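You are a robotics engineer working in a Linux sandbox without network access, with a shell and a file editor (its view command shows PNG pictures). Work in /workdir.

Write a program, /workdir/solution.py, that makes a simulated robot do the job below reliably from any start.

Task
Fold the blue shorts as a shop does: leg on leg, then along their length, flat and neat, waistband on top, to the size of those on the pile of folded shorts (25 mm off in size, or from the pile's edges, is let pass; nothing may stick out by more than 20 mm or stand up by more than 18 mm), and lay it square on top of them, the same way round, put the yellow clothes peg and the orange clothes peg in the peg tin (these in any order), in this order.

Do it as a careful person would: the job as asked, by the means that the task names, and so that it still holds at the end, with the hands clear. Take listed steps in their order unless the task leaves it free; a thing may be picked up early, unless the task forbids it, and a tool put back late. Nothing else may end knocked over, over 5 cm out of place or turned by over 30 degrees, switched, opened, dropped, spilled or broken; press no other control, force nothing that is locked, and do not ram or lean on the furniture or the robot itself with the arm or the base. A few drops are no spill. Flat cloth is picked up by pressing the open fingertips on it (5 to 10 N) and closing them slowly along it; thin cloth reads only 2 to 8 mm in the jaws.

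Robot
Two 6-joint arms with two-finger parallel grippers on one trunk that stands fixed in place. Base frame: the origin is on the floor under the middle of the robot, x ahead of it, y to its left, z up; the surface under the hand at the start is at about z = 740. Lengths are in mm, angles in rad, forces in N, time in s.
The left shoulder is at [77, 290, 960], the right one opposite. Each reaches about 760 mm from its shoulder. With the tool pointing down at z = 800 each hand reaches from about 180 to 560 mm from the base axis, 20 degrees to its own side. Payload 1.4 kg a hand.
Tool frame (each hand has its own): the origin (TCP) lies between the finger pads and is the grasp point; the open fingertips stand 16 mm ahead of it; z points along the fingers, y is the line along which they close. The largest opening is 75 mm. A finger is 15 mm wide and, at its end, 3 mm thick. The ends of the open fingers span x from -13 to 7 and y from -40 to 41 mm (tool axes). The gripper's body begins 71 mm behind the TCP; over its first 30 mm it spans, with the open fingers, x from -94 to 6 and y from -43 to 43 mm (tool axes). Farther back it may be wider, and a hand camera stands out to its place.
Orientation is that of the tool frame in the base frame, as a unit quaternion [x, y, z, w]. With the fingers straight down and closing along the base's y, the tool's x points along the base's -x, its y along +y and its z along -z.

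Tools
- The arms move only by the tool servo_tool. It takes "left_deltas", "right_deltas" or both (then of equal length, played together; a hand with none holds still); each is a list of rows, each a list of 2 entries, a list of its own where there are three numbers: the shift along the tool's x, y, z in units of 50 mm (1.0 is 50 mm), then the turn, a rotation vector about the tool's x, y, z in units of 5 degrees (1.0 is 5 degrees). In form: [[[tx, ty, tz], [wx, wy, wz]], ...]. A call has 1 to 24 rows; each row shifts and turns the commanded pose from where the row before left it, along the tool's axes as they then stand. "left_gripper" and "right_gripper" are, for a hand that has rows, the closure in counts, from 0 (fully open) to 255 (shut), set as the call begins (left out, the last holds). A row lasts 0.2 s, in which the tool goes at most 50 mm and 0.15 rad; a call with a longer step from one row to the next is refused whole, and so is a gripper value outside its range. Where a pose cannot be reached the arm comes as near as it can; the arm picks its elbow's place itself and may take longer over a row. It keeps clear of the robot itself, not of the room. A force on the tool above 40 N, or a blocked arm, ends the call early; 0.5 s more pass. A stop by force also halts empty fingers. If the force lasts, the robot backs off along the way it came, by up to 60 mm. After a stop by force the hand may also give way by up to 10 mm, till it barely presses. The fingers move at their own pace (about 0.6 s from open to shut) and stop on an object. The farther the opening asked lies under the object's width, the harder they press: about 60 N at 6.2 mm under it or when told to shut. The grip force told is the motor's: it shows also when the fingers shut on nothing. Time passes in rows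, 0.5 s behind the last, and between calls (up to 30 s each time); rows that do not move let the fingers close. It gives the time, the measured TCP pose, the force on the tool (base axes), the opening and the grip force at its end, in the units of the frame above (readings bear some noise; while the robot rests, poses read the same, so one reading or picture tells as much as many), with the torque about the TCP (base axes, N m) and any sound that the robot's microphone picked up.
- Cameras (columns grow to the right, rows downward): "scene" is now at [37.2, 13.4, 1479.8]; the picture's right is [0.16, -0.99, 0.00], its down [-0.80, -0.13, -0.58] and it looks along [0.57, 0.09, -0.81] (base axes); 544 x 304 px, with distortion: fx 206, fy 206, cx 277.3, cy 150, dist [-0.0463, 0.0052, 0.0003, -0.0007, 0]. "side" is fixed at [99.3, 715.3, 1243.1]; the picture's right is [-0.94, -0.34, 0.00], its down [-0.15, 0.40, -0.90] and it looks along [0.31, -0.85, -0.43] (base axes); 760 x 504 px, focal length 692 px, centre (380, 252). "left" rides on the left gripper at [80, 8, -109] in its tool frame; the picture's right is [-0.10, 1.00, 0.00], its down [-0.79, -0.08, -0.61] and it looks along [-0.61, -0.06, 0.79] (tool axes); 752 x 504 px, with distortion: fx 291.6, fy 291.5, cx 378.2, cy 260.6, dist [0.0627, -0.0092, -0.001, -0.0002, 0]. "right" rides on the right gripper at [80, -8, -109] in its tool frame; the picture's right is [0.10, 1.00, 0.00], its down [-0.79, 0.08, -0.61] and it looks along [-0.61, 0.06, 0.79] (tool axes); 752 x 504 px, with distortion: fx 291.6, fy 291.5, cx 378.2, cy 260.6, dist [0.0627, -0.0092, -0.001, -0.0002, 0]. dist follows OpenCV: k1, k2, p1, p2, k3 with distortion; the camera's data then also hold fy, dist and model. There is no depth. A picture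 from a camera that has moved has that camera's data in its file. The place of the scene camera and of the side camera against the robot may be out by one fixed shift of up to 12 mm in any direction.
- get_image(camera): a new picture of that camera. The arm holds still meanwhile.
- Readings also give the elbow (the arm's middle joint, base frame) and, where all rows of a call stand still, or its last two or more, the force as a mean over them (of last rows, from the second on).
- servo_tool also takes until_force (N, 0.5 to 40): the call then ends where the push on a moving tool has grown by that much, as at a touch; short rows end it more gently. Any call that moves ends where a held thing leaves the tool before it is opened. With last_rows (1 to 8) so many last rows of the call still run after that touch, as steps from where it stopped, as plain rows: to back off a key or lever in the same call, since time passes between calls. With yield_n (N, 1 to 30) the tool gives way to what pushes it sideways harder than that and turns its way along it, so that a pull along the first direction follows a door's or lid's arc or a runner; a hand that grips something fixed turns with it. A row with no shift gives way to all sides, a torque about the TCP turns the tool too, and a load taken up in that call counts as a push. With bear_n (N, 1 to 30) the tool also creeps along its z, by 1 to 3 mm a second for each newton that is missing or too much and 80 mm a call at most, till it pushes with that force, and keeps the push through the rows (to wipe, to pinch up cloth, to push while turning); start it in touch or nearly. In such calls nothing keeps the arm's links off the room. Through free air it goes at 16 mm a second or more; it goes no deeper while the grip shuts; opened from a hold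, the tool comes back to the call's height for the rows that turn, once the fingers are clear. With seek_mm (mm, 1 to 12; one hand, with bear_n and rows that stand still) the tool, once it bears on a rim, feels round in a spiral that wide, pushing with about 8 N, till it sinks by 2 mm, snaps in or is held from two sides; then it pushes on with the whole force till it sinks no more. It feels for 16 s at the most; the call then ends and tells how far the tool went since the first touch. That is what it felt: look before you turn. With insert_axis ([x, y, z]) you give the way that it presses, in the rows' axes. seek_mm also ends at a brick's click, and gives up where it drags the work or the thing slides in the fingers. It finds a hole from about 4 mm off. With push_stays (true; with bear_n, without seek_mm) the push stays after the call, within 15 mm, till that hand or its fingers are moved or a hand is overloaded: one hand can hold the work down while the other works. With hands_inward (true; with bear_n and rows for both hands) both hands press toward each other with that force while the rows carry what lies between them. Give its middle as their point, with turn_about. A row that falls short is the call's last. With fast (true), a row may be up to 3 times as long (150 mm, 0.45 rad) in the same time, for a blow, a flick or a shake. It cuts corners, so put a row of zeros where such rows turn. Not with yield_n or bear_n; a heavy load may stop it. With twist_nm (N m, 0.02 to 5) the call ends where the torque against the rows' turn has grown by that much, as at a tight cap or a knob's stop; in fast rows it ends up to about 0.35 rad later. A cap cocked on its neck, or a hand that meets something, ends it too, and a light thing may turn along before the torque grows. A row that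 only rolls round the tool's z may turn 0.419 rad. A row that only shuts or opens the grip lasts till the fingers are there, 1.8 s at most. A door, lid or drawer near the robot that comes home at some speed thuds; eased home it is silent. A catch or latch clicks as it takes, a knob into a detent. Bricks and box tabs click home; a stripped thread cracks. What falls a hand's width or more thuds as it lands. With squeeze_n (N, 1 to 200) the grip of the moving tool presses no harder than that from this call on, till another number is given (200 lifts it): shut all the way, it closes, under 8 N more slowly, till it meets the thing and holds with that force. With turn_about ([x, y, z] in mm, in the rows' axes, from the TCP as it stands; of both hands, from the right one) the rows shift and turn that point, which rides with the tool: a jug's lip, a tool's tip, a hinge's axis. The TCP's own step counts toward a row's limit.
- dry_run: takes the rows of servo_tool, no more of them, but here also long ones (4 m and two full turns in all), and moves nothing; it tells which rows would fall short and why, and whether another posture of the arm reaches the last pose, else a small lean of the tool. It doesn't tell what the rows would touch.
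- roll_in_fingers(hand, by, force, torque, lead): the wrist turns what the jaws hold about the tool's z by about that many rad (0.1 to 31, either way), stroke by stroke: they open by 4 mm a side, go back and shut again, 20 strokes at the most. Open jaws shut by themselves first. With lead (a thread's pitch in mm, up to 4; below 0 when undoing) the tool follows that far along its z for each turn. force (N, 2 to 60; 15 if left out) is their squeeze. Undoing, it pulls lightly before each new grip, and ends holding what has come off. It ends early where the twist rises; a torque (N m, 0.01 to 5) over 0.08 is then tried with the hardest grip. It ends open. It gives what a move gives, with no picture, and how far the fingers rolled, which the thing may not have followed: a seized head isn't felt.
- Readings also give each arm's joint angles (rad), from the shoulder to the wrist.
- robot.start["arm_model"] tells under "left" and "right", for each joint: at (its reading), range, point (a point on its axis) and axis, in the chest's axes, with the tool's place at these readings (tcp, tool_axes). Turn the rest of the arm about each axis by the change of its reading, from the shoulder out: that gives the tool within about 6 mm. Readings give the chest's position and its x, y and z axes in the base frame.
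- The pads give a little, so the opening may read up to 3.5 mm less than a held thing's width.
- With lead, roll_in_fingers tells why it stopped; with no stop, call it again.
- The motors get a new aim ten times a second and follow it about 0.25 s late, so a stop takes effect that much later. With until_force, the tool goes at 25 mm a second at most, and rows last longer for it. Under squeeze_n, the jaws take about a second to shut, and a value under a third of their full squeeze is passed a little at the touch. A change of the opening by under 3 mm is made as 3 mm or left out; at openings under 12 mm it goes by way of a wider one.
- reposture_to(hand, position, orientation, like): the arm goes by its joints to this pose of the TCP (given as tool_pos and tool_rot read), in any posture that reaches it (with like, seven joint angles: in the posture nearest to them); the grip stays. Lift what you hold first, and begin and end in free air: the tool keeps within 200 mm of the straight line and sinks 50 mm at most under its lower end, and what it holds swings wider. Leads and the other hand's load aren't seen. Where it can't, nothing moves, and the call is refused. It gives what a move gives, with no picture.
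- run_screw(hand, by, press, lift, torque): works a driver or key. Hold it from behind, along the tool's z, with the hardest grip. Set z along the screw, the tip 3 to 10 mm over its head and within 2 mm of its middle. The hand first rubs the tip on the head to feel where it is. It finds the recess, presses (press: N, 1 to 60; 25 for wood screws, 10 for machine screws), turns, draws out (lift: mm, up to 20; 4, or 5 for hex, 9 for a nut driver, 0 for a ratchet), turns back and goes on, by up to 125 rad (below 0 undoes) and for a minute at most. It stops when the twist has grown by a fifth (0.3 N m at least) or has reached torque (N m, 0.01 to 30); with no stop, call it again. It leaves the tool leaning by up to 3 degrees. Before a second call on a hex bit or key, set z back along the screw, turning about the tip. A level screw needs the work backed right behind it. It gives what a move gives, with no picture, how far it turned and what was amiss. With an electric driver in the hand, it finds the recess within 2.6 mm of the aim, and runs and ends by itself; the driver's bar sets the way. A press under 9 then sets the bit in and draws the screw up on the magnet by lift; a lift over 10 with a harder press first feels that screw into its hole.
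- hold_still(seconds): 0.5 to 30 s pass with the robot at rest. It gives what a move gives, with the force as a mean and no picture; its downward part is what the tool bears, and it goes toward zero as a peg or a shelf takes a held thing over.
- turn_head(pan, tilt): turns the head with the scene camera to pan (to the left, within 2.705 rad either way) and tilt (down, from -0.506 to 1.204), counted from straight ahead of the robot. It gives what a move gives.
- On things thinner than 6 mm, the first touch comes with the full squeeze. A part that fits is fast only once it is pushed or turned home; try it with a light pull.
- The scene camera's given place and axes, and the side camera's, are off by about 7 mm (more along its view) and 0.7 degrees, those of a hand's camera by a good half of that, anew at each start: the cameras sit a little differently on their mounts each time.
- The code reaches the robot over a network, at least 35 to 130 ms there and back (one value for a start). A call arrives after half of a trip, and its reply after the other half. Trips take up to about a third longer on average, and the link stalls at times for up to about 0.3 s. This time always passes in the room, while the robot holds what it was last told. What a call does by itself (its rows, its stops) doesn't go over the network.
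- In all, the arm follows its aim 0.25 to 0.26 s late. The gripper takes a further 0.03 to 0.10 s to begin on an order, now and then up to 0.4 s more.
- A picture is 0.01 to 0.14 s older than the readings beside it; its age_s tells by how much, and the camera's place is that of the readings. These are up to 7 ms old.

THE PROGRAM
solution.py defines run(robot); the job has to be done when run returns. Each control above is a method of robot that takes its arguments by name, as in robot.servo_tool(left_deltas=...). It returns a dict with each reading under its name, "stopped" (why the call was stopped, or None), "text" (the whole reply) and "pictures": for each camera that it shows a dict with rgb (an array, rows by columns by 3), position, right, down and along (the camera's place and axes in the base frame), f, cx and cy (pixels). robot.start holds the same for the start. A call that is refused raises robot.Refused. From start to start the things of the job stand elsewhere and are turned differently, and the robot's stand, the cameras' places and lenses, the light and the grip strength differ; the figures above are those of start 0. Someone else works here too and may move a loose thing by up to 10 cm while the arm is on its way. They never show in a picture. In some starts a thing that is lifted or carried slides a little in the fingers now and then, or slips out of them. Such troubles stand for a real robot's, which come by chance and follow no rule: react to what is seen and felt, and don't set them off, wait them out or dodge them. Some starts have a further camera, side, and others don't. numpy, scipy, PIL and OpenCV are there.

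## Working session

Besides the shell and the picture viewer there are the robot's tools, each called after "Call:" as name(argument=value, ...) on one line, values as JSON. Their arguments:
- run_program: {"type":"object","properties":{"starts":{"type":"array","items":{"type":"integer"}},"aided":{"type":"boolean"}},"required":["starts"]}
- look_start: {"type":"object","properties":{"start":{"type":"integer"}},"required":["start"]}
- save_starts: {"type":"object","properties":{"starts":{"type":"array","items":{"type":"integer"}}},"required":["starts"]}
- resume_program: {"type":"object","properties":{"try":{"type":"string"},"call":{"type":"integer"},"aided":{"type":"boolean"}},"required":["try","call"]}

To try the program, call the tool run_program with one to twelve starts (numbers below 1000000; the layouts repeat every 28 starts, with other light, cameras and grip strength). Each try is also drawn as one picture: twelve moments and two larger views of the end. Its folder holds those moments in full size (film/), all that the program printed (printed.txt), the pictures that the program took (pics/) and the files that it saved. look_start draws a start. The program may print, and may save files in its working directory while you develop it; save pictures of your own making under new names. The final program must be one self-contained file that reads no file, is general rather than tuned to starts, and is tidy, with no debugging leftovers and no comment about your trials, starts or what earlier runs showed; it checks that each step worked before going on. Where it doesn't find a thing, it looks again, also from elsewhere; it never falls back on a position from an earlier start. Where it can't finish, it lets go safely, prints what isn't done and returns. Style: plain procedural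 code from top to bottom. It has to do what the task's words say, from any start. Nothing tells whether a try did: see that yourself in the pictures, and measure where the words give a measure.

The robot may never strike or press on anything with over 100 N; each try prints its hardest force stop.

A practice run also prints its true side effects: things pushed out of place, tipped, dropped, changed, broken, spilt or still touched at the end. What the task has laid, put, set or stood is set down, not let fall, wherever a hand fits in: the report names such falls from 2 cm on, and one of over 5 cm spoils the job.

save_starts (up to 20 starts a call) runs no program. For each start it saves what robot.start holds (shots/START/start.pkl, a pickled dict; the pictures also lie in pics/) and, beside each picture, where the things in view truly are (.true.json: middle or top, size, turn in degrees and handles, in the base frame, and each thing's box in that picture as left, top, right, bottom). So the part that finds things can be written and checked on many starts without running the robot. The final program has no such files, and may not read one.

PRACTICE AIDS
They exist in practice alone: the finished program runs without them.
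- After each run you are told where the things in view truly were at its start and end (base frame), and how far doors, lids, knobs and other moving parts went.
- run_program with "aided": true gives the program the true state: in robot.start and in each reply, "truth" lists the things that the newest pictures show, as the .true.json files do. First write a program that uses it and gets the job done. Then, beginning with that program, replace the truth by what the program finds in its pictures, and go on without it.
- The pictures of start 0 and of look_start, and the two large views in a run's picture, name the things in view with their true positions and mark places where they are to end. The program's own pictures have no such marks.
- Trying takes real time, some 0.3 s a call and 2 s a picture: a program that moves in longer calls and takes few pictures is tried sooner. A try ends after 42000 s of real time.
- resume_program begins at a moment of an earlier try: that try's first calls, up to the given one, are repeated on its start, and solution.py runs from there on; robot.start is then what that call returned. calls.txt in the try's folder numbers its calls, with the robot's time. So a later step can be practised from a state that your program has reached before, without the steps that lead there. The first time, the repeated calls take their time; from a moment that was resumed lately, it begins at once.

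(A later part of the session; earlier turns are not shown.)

View /workdir/view/a.png

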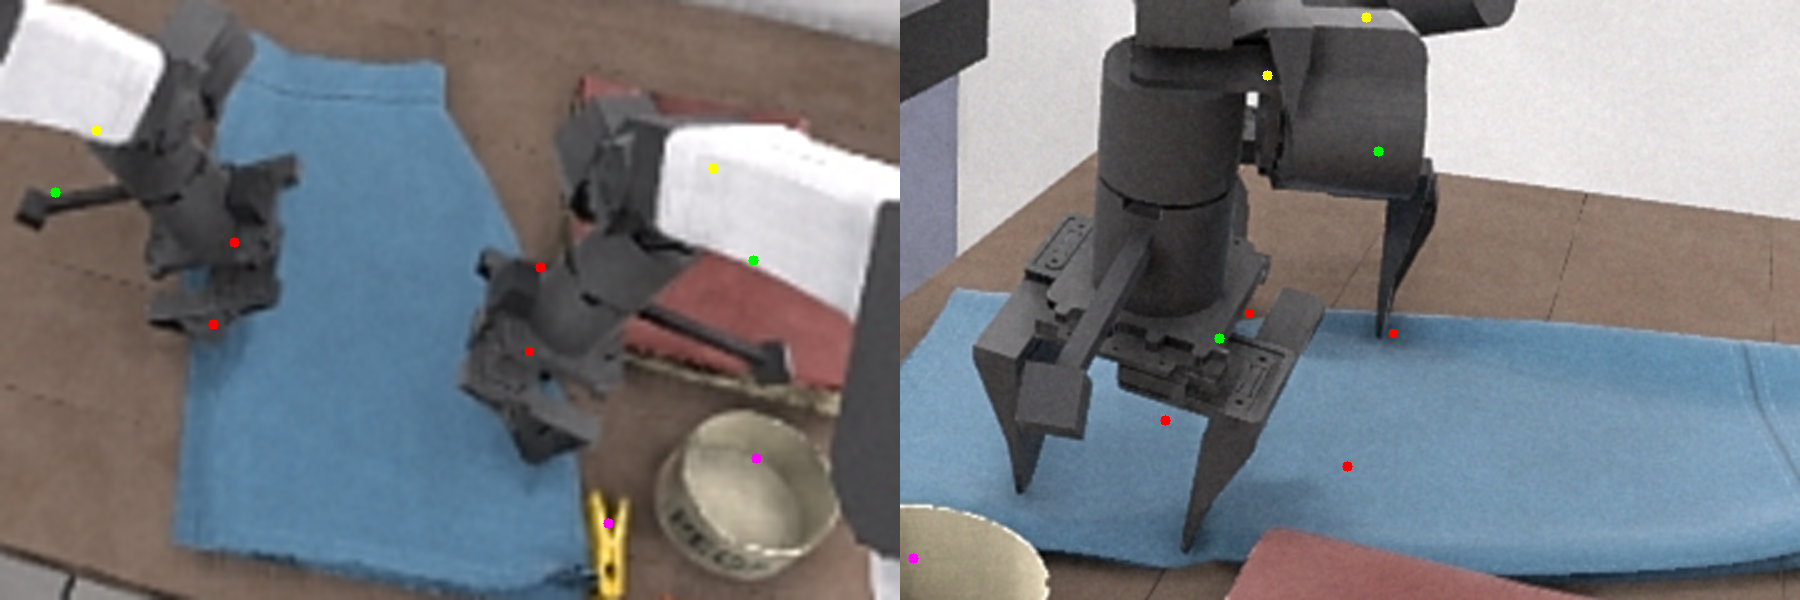

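```bash
cd /workdir; wc -l dev/sol.py; sed -n 1,440p dev/sol.py
```

```text
869 dev/sol.py
"""Fold the blue shorts, lay them on the pile, then put both clothes pegs in the tin.

Lengths are in mm and angles in degrees. A hand's pose is (fingertip point, rotation matrix).
A flat thing's frame is (x, y, heading); within it u runs away from the robot and v to the left.
"""
import re

import cv2
import numpy as np
from scipy.optimize import least_squares
from scipy.spatial.transform import Rotation, Slerp

LEFT, RIGHT = HANDS = ('left', 'right')
TIP = np.array([0, 0, 14.0])
ARM_BASE = {LEFT: np.array([60, 300, 960.0]), RIGHT: np.array([60, -300, 960.0])}
JOINT_LOW = np.array([-1.536, 0.035, -1.536, 0.035, -2.059])
JOINT_HIGH = np.array([2.059, 3.054, 1.536, 3.107, 2.059])
HEAD_VIEWS = ((0.3, 1.05), (-0.25, 1.1), (0.6, 0.95))
TABLE_AREA = (120, 1000, -700, 800)

TABLE_Z, CLOTH_Z, HALVED_Z, PILE_EDGE_Z, PILE_Z, RIM_Z, PLATFORM_Z = 740, 744, 748, 766, 772, 790, 860
TIN_RADIUS, PEG_LENGTH = 52, 76
# Outlines: the shorts from the middle of the hem line, the pile from its near left corner.
LEG = [(187, 0), (172, 14), (150, 20), (0, 36), (0, 316), (170, 299), (190, 286), (260, 275),
       (300, 264), (340, 248), (380, 230), (435, 200), (484, 195), (477, 0)]
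FLAT_SHORTS = LEG + [(u, -v) for u, v in LEG[-2:0:-1]]
LEG_ON_LEG = [(u, -v) for u, v in LEG]
PILE = [(1, -5), (120, 0), (273, 2), (269, -60), (272, -188), (235, -192), (201, -212), (199, -280),
        (178, -303), (60, -294), (25, -286), (-1, -272)]
PILE_LENGTH, FOLD_U = 278, 200
# Swings that lay the hanging shorts out: (u from the farthest hold, height over the pile), 0.2 s apart.
LOW_SWING = ((-120, 313), (-60, 313), (0, 313), (0, 248), (0, 188), (-15, 153), (-35, 128))
LONG_SWING = ((-56, 361), (-129, 337), (-258, 356), (-165, 352), (-53, 359), (-5, 238), (-11, 104), (-45, 72))

state = {}


class Failed(Exception):
    """A step could not be done."""


# ---------------------------------------------------------------- geometry

def turn(axis, angle):
    return Rotation.from_euler(axis, angle, degrees=True).as_matrix()


def downward(heading, tilt=0):
    """Fingers down, leaning by tilt toward heading; the camera is on the opposite side."""
    return turn('z', heading) @ turn('y', 180 - tilt)


def point(frame, u, v, z):
    return np.array([frame[0], frame[1], z]) + turn('z', frame[2]) @ [u, v, 0]


def within(frame, points):
    """The (u, v) of base-frame points."""
    return (np.asarray(points)[..., :2] - frame[:2]) @ turn('z', frame[2])[:2, :2]


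def reachable(hand, pose, stretch=495):
    """Whether the arm takes this pose, off its joint limits and with the wrist within stretch."""
    tip, rot = pose
    wrist = tip - 180.3 * rot[:, 2] - 44.1 * rot[:, 0] - ARM_BASE[hand]
    out = np.array([*wrist[:2], 0]) / np.hypot(*wrist[:2])
    pitch = (np.arctan2(rot[:, 2] @ out, rot[2, 2]) + np.pi / 2) % (2 * np.pi) - np.pi / 2
    r, z = wrist @ out - 20 - 74 * np.sin(pitch), wrist[2] - 74 * np.cos(pitch)
    if not 20 < np.hypot(r, z) <= stretch:
        return False
    upper, lower = 264, 252.2
    bend = np.arccos((r * r + z * z - upper ** 2 - lower ** 2) / (2 * upper * lower))
    shoulder = np.arctan2(r, z) - np.arctan2(lower * np.sin(bend), upper + lower * np.cos(bend))
    elbow = bend + np.arctan2(60, 245)
    swivel = np.arccos(np.clip(np.cross(out, rot[:, 2])[2], -1, 1))
    across = np.cos(pitch) * out - [0, 0, np.sin(pitch)]
    roll = np.arctan2(rot[:, 0] @ np.cross(rot[:, 2], across), rot[:, 0] @ across)
    joints = np.array([shoulder, elbow, pitch - shoulder - elbow, swivel, roll])
    return bool(((joints > JOINT_LOW + 0.05) & (joints < JOINT_HIGH - 0.05)).all())


def leaning(hand, tip, heading):
    """The most upright rotation with this heading in which the hand reaches the point."""
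    out = np.degrees(np.arctan2(*(tip - ARM_BASE[hand])[1::-1]))
    for lean in range(0, 65, 5):
        rot = turn('z', out) @ turn('y', -lean) @ turn('z', -out) @ downward(heading)
        if reachable(hand, (tip, rot), 490):
            break
    return rot


# ---------------------------------------------------------------- moving

def read(hand):
    """The hand's pose as its motors tell it."""
    rot = Rotation.from_quat(state['reading'][hand + '_tool_rot']).as_matrix()
    return np.array(state['reading'][hand + '_tool_pos']) + rot @ TIP, rot


def as_true(hand, pose):
    offset, skew = state['hand error'][hand]
    return pose[0] + offset, pose[1] @ skew


def as_read(hand, pose):
    offset, skew = state['hand error'][hand]
    return pose[0] - offset, pose[1] @ skew.T


def fingertips(hand):
    return as_true(hand, read(hand))[0]


def opening(hand):
    return state['reading'][hand + '_grip_width']


def apart(a, b):
    """Distance and angle (rad) between two poses."""
    shift = max(np.linalg.norm(b[0] - a[0]), np.linalg.norm(b[0] - a[0] - (b[1] - a[1]) @ TIP))
    return shift, Rotation.from_matrix(a[1].T @ b[1]).magnitude()


def rows_along(start, poses):
    rows = []
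    for (p, r), (q, s) in zip([start] + poses, poses):
        shift = r.T @ (q - s @ TIP - p + r @ TIP)
        spin = Rotation.from_matrix(r.T @ s).as_rotvec(degrees=True)
        rows.append([(shift / 50).tolist(), (spin / 5).tolist()])
    return rows


def row_poses(paths, step):
    """Each hand's aims on the way through its poses, at most step mm apart."""
    step_angle = min(0.44, step * 0.003) if step > 50 else 0.145
    poses = {hand: [state['aim'][hand]] for hand in paths}
    for goals in zip(*paths.values()):
        goals = [as_read(hand, goal) for hand, goal in zip(paths, goals)]
        gaps = [apart(poses[hand][-1], goal) for hand, goal in zip(paths, goals)]
        count = int(max(max(d / step, a / step_angle) for d, a in gaps)) + 1
        for hand, (q, s) in zip(paths, goals):
            p, r = poses[hand][-1]
            rotations = Slerp([0, count], Rotation.from_matrix([r, s]))
            poses[hand] += [(p + (q - p) * k / count, rotations(k).as_matrix()) for k in range(1, count + 1)]
    return {hand: poses[hand][1:] for hand in paths}


def deltas(poses):
    return {hand + '_deltas': rows_along(state['aim'][hand], poses[hand][:24]) for hand in poses}


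def follow(paths, step=30, grip=None, **options):
    """Lead each hand through its poses. False if the robot stopped or fell short, which ends a call."""
    poses = row_poses(paths, step)
    if step > 50:
        options['fast'] = True
    if grip is not None:
        options.update({hand + '_gripper': int(round(255 * (1 - min(grip, 75) / 75))) for hand in paths})
    while all(poses.values()):
        reply = state['reading'] = state['robot'].servo_tool(**deltas(poses), **options)
        short = re.findall(r'(\w+) hand out of reach.*?row (\d+).*?short by ([\d.]+) mm and ([\d.]+)', reply['text'])
        rows = min([24] + [int(row) for _, row, _, _ in short])
        far_off = [hand for hand, _, mm, rad in short if float(mm) > 15 or float(rad) > 0.06]
        for hand in paths:
            state['aim'][hand] = read(hand) if reply['stopped'] or hand in far_off else poses[hand][:rows][-1]
            poses[hand] = poses[hand][rows:]
        if reply['stopped'] or short:
            print('Move cut short:', reply['stopped'] or 'out of reach')
            return False
    return True


def go(goals, step=30, **options):
    return follow({hand: [pose] for hand, pose in goals.items()}, step, **options)


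def shift(hands, by, step=20, **options):
    aims = {hand: as_true(hand, state['aim'][hand]) for hand in hands}
    return go({hand: (p + by, r) for hand, (p, r) in aims.items()}, step, **options)


def set_fingers(hands, width, **options):
    shift(hands, 0, grip=width, **options)


def settle(hand, goal, tries=1):
    """The soft arm rests off its aim: move the aim until the fingertips are at the goal."""
    for _ in range(tries):
        error = goal - fingertips(hand)
        if np.linalg.norm(error) > 2.5:
            shift([hand], np.clip(error, -25, 25), 8)


def come_down_to(hand, goal):
    """Reach the goal from above, so that the joints' friction does not bend the further way down."""
    for attempt in range(4):
        error = goal - fingertips(hand)
        if attempt and np.linalg.norm(error[:2]) < 3:
            return
        tip, rot = as_true(hand, state['aim'][hand])
        follow({hand: [(tip + error + [0, 0, 35], rot), (tip + error, rot)]}, 12)


def stand_aside(hands=HANDS):
    """Take the hands out of the scene camera's view of the table."""
    aside = {LEFT: (np.array([300, 480, 950.0]), downward(45)),
             RIGHT: (np.array([220, -520, 1000.0]), downward(20, 10))}
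    state['hand error'].update({hand: (np.zeros(3), np.eye(3)) for hand in hands})
    follow({hand: [aside[hand]] * 3 for hand in hands}, 100)
    for hand in hands:
        if np.any(np.array(apart(aside[hand], read(hand))) > (25, 0.1)):
            tip, rot = aside[hand]
            state['reading'] = state['robot'].reposture_to(hand=hand, position=(tip - rot @ TIP).tolist(),
                                                           orientation=Rotation.from_matrix(rot).as_quat().tolist())
            state['aim'][hand] = aside[hand]


def press(poses, width, depth):
    """Set the open fingertips on the cloth and aim depth below it, which presses with about 10 N."""
    follow({hand: [(p + [0, 0, 40], r), (p + [0, 0, 10], r)] for hand, (p, r) in poses.items()}, grip=width)
    go({hand: (p + (p - fingertips(hand)) * [1, 1, 0] - [0, 0, depth], r) for hand, (p, r) in poses.items()}, 15)


def pinch(hands):
    """Close slowly along the cloth, then hold it firmly."""
    set_fingers(hands, 0, squeeze_n=5)
    set_fingers(hands, 0, squeeze_n=200)


# ---------------------------------------------------------------- pictures

def corrected(picture, camera):
    """The picture with its camera's place corrected and its colours balanced on the robot's own grey."""
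    axes = np.array([picture['right'], picture['down'], picture['along']])
    error = state['camera error'][camera]
    position = picture['position'] + (error if camera == 'scene' else error @ axes)
    rgb = picture['rgb'].astype(np.float32) + 1
    picture = dict(picture, rgb=rgb, position=position, axes=axes)
    grey = top_view(picture, PLATFORM_Z, (70, 150, -200, 200), 4.0)[0] if camera == 'scene' else rgb[400:480, 300:450]
    warmth, yellowness = tints(grey)
    rgb *= np.exp([-np.nanmedian(warmth), 0, np.nanmedian(yellowness) + 0.03])
    table = coloured(rgb, 'table') > 0
    rgb *= 100 / (np.median(rgb[..., 1][table]) if table.mean() > 0.03 else 105)
    return picture


def look(camera):
    return corrected(state['robot'].get_image(camera=camera)['pictures'][camera], camera)


def pixel(picture, points):
    x, y, depth = np.moveaxis((points - picture['position']) @ picture['axes'].T, -1, 0)
    x, y = x / np.maximum(depth, 1), y / np.maximum(depth, 1)
    k1, k2, p1, p2, k3 = picture.get('dist', np.zeros(5))
    r2 = x * x + y * y
    gain = 1 + k1 * r2 + k2 * r2 ** 2 + k3 * r2 ** 3
    column = picture['f'] * (x * gain + 2 * p1 * x * y + p2 * (r2 + 2 * x * x)) + picture['cx']
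    row = picture.get('fy', picture['f']) * (y * gain + 2 * p2 * x * y + p1 * (r2 + 2 * y * y)) + picture['cy']
    return np.where(((r2 < 3.2) & (depth > 1))[..., None], np.stack([column, row], -1), -9)


def top_view(picture, z, area, step, frame=(0, 0, 0)):
    """The colours (NaN where unseen) and the (u, v) of a grid on the level plane at z."""
    u, v = np.meshgrid(np.arange(area[0], area[1], step), np.arange(area[2], area[3], step), indexing='ij')
    points = np.dstack([u, v, 0 * u]) @ turn('z', frame[2]).T + [frame[0], frame[1], z]
    pixels = pixel(picture, points).astype(np.float32)
    return cv2.remap(picture['rgb'], pixels, None, cv2.INTER_LINEAR, borderValue=[np.nan] * 3), np.dstack([u, v])


def around(place, radius):
    return place[0] - radius, place[0] + radius, place[1] - radius, place[1] + radius


def tints(rgb):
    return np.log(rgb[..., 0] / rgb[..., 1]), np.log(rgb[..., 1] / rgb[..., 2])


def coloured(rgb, colour):
    """Which pixels have the colour."""
    warmth, yellowness = tints(rgb)
    tests = {'blue': (warmth < -0.09) & (warmth + yellowness < -0.2),
             'red': (warmth > 0.32) & (yellowness < 0.2),
             'yellow': (warmth < 0.33) & (yellowness > 0.4),
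             'orange': (warmth > 0.4) & (yellowness > 0.2),
             'tin': (abs(warmth - 0.04) < 0.06) & (abs(yellowness - 0.17) < 0.11) & (rgb[..., 1] > 60),
             'robot': (abs(warmth + 0.02) < 0.08) & (abs(yellowness + 0.03) < 0.09) & (rgb[..., 1] < 110),
             'table': (abs(warmth - 0.18) < 0.07) & (abs(yellowness - 0.13) < 0.1)}
    return (tests[colour] & (rgb.max(-1) > 20)).astype(np.uint8)


def patches(mask):
    """The mask's outer contours as (row, column) arrays, the largest first."""
    contours = cv2.findContours(mask, cv2.RETR_EXTERNAL, cv2.CHAIN_APPROX_NONE)[0]
    return [c[:, 0, ::-1] for c in sorted(contours, key=cv2.contourArea, reverse=True)]


# ---------------------------------------------------------------- finding things

def cloth_edge(picture, colour, z, area=TABLE_AREA, step=2.0):
    """Points round the largest patch of the colour, and which of them are its real edge."""
    rgb, xy = top_view(picture, z, area, step)
    found = patches(cv2.morphologyEx(coloured(rgb, colour), cv2.MORPH_OPEN, np.ones((3, 3))))
    if not found:
        return np.zeros((0, 2)), np.zeros(0, bool)
    hidden = cv2.morphologyEx(coloured(rgb, 'robot') | np.isnan(rgb[..., 0]), cv2.MORPH_OPEN, np.ones((5, 5)))
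    cells = tuple(found[0][::2].T)
    return xy[cells], cv2.dilate(hidden, np.ones((7, 7)))[cells] == 0


def off_outline(points, outline):
    corners = np.array(outline, float)
    sides = np.roll(corners, -1, 0) - corners
    offsets = points[:, None] - corners
    along = np.clip((offsets * sides).sum(-1) / (sides * sides).sum(-1), 0, 1)
    return np.linalg.norm(offsets - along[..., None] * sides, axis=-1).min(1)


def find_cloth(picture, colour, z, outline, free_scale=False):
    """Frame, scale and edge points of the cloth with this outline, or None."""
    edge, real = cloth_edge(picture, colour, z)
    if real.sum() < 120:
        return None

    def gaps(q):
        return off_outline(within(q, edge[real]) / (q[3] / 500 if free_scale else 1), outline)

    q = np.array([*(edge.min(0) + edge.max(0) - np.min(outline, 0) - np.max(outline, 0)) / 2, 0, 500])
    for tolerance in (20, 4):
        q = least_squares(gaps, q, loss='cauchy', f_scale=tolerance, x_scale=[1, 1, 0.2, 1], max_nfev=40).x
    return (q[:3], q[3] / 500, edge) if (gaps(q) < 15).mean() > 0.6 and abs(q[3] - 500) < 40 else None


def find_flat_shorts(picture):
    return find_cloth(picture, 'blue', CLOTH_Z, FLAT_SHORTS, free_scale=True)


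def find_halved_shorts(picture):
    return find_cloth(picture, 'blue', HALVED_Z, LEG_ON_LEG)


def find_pile(picture):
    return find_cloth(picture, 'red', PILE_EDGE_Z, PILE)


def find_peg(picture, colour, area=TABLE_AREA, step=2.0):
    """Frame of the bright, slim patch of the colour that is most like a peg, or None."""
    rgb, xy = top_view(picture, TABLE_Z + 9, area, step)
    mask = cv2.morphologyEx(coloured(rgb, colour), cv2.MORPH_CLOSE, np.ones((int(8 / step) | 1,) * 2))
    best, least = None, 2.5
    for patch in patches(mask)[:12]:
        points = xy[tuple(patch.T)].astype(np.float32)
        hull = cv2.convexHull(points)
        if cv2.contourArea(hull) < 500:
            continue
        moments = cv2.moments(hull)
        heading = np.degrees(np.arctan2(2 * moments['mu11'], moments['mu20'] - moments['mu02'])) / 2
        local = within(np.array([0, 0, heading]), points)
        length, width = np.ptp(local, axis=0)
        middle = (local.min(0) + local.max(0)) / 2
        frame = np.array([*point((0, 0, heading), *middle, 0)[:2], heading])
        u, v = np.moveaxis(abs(within(frame, xy)), -1, 0)
        inside = (u < length / 2) & (v < width / 2)
        ring = (u < length / 2 + 14) & (v < width / 2 + 14) & ~inside
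        bright = np.nanpercentile(rgb[inside][:, 0], 85)
        cost = (abs(length - 78) / 20 + max(width - 30, 0) / 6 + max(170 - bright, 0) / 25
                + 2 * (1 - coloured(rgb[ring], 'table').mean()))
        if cost < least:
            best, least = frame, cost
    return best


def find_tin(picture, area=TABLE_AREA, step=2.0):
    """Middle of the tin, from its silhouette on the plane of its rim, or None."""
    rgb, xy = top_view(picture, RIM_Z, area, step)
    evidence = coloured(rgb, 'tin').astype(np.float32) - coloured(rgb, 'table')
    eye = picture['position']
    shrink = (eye[2] - RIM_Z) / (eye[2] - TABLE_Z)
    angles = np.linspace(0, 2 * np.pi, 48)
    rim = TIN_RADIUS * np.stack([np.cos(angles), np.sin(angles)], -1)
    place, half = xy.mean((0, 1)), int(85 / step)
    for _ in range(3):
        foot = (0.94 * rim + place - eye[:2]) * shrink + eye[:2] - place
        body = np.zeros((2 * half + 1,) * 2, np.uint8)
        cv2.fillConvexPoly(body, cv2.convexHull(np.int32(np.round(np.vstack([rim, foot])[:, ::-1] / step + half))), 1)
        ring = cv2.dilate(body, cv2.getStructuringElement(cv2.MORPH_ELLIPSE, (int(28 / step) | 1,) * 2)) - body
        scores = [cv2.filter2D(evidence, -1, k / np.float32(k.sum()), borderType=cv2.BORDER_CONSTANT)
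                  for k in (body, ring)]
        score = np.minimum(scores[0], 0.5 + scores[0] / 2) - 0.6 * scores[1]
        best = np.unravel_index(score.argmax(), score.shape)
        place = xy[best]
    return place if scores[0][best] > 0.35 and scores[1][best] < -0.15 else None


def search(find, name):
    """Look for a thing with the scene camera, from other head poses if need be."""
    for view in (HEAD_VIEWS[0],) + HEAD_VIEWS:
        if view != state['head']:
            state['robot'].turn_head(pan=view[0], tilt=view[1])
            state['head'] = view
        found = find(look('scene'))
        if found is not None:
            return found
        stand_aside()
    raise Failed('cannot find ' + name)


# ---------------------------------------------------------------- calibrating

def align_hand_camera(hand):
    """With blue cloth behind the open fingers, put the camera where it sees their tips in place."""
    picture = look(hand)
    tip, rot = read(hand)
    misses = []
    for side in (-1, 1):
        expected = pixel(picture, tip + rot @ [4.3, side * (opening(hand) / 2 + 2), 2])
        column, row = np.round(expected).astype(int) - 25
        rows, columns = np.nonzero(coloured(picture['rgb'][row:row + 60, column:column + 51], 'blue') == 0)
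        if len(rows) and rows.min() > 0:
            misses.append([column + columns[rows < rows.min() + 3].mean(), row + rows.min()] - expected)
    if len(misses) == 2 and np.linalg.norm(misses[0] - misses[1]) < 10:
        depth = (tip - picture['position']) @ picture['axes'][2]
        state['camera error'][hand][:2] -= np.mean(misses, 0) * depth / picture['f']


def locate_hand(hand, colour, z, outline, frame):
    """Learn how the hand truly stands in this posture from its view of a cloth's known outline."""
    picture = look(hand)
    tip, rot = read(hand)
    edge, real = cloth_edge(picture, colour, z, around(tip, 400), 1.5)
    rays = np.column_stack([edge, np.full(len(edge), z)])[real] - picture['position']
    weights = 250 * abs(rays[:, 2]) / (rays ** 2).sum(1)
    rays, weights = rays[weights > 0.15], weights[weights > 0.15]
    if len(rays) < 50:
        return False

    def gaps(q):
        skew = rot @ Rotation.from_rotvec(q[3:], degrees=True).as_matrix() @ rot.T
        eye, turned = tip + q[:3] + skew @ (picture['position'] - tip), rays @ skew.T
        return off_outline(within(frame, eye + turned * (z - eye[2]) / turned[:, 2:]), outline) * weights
```

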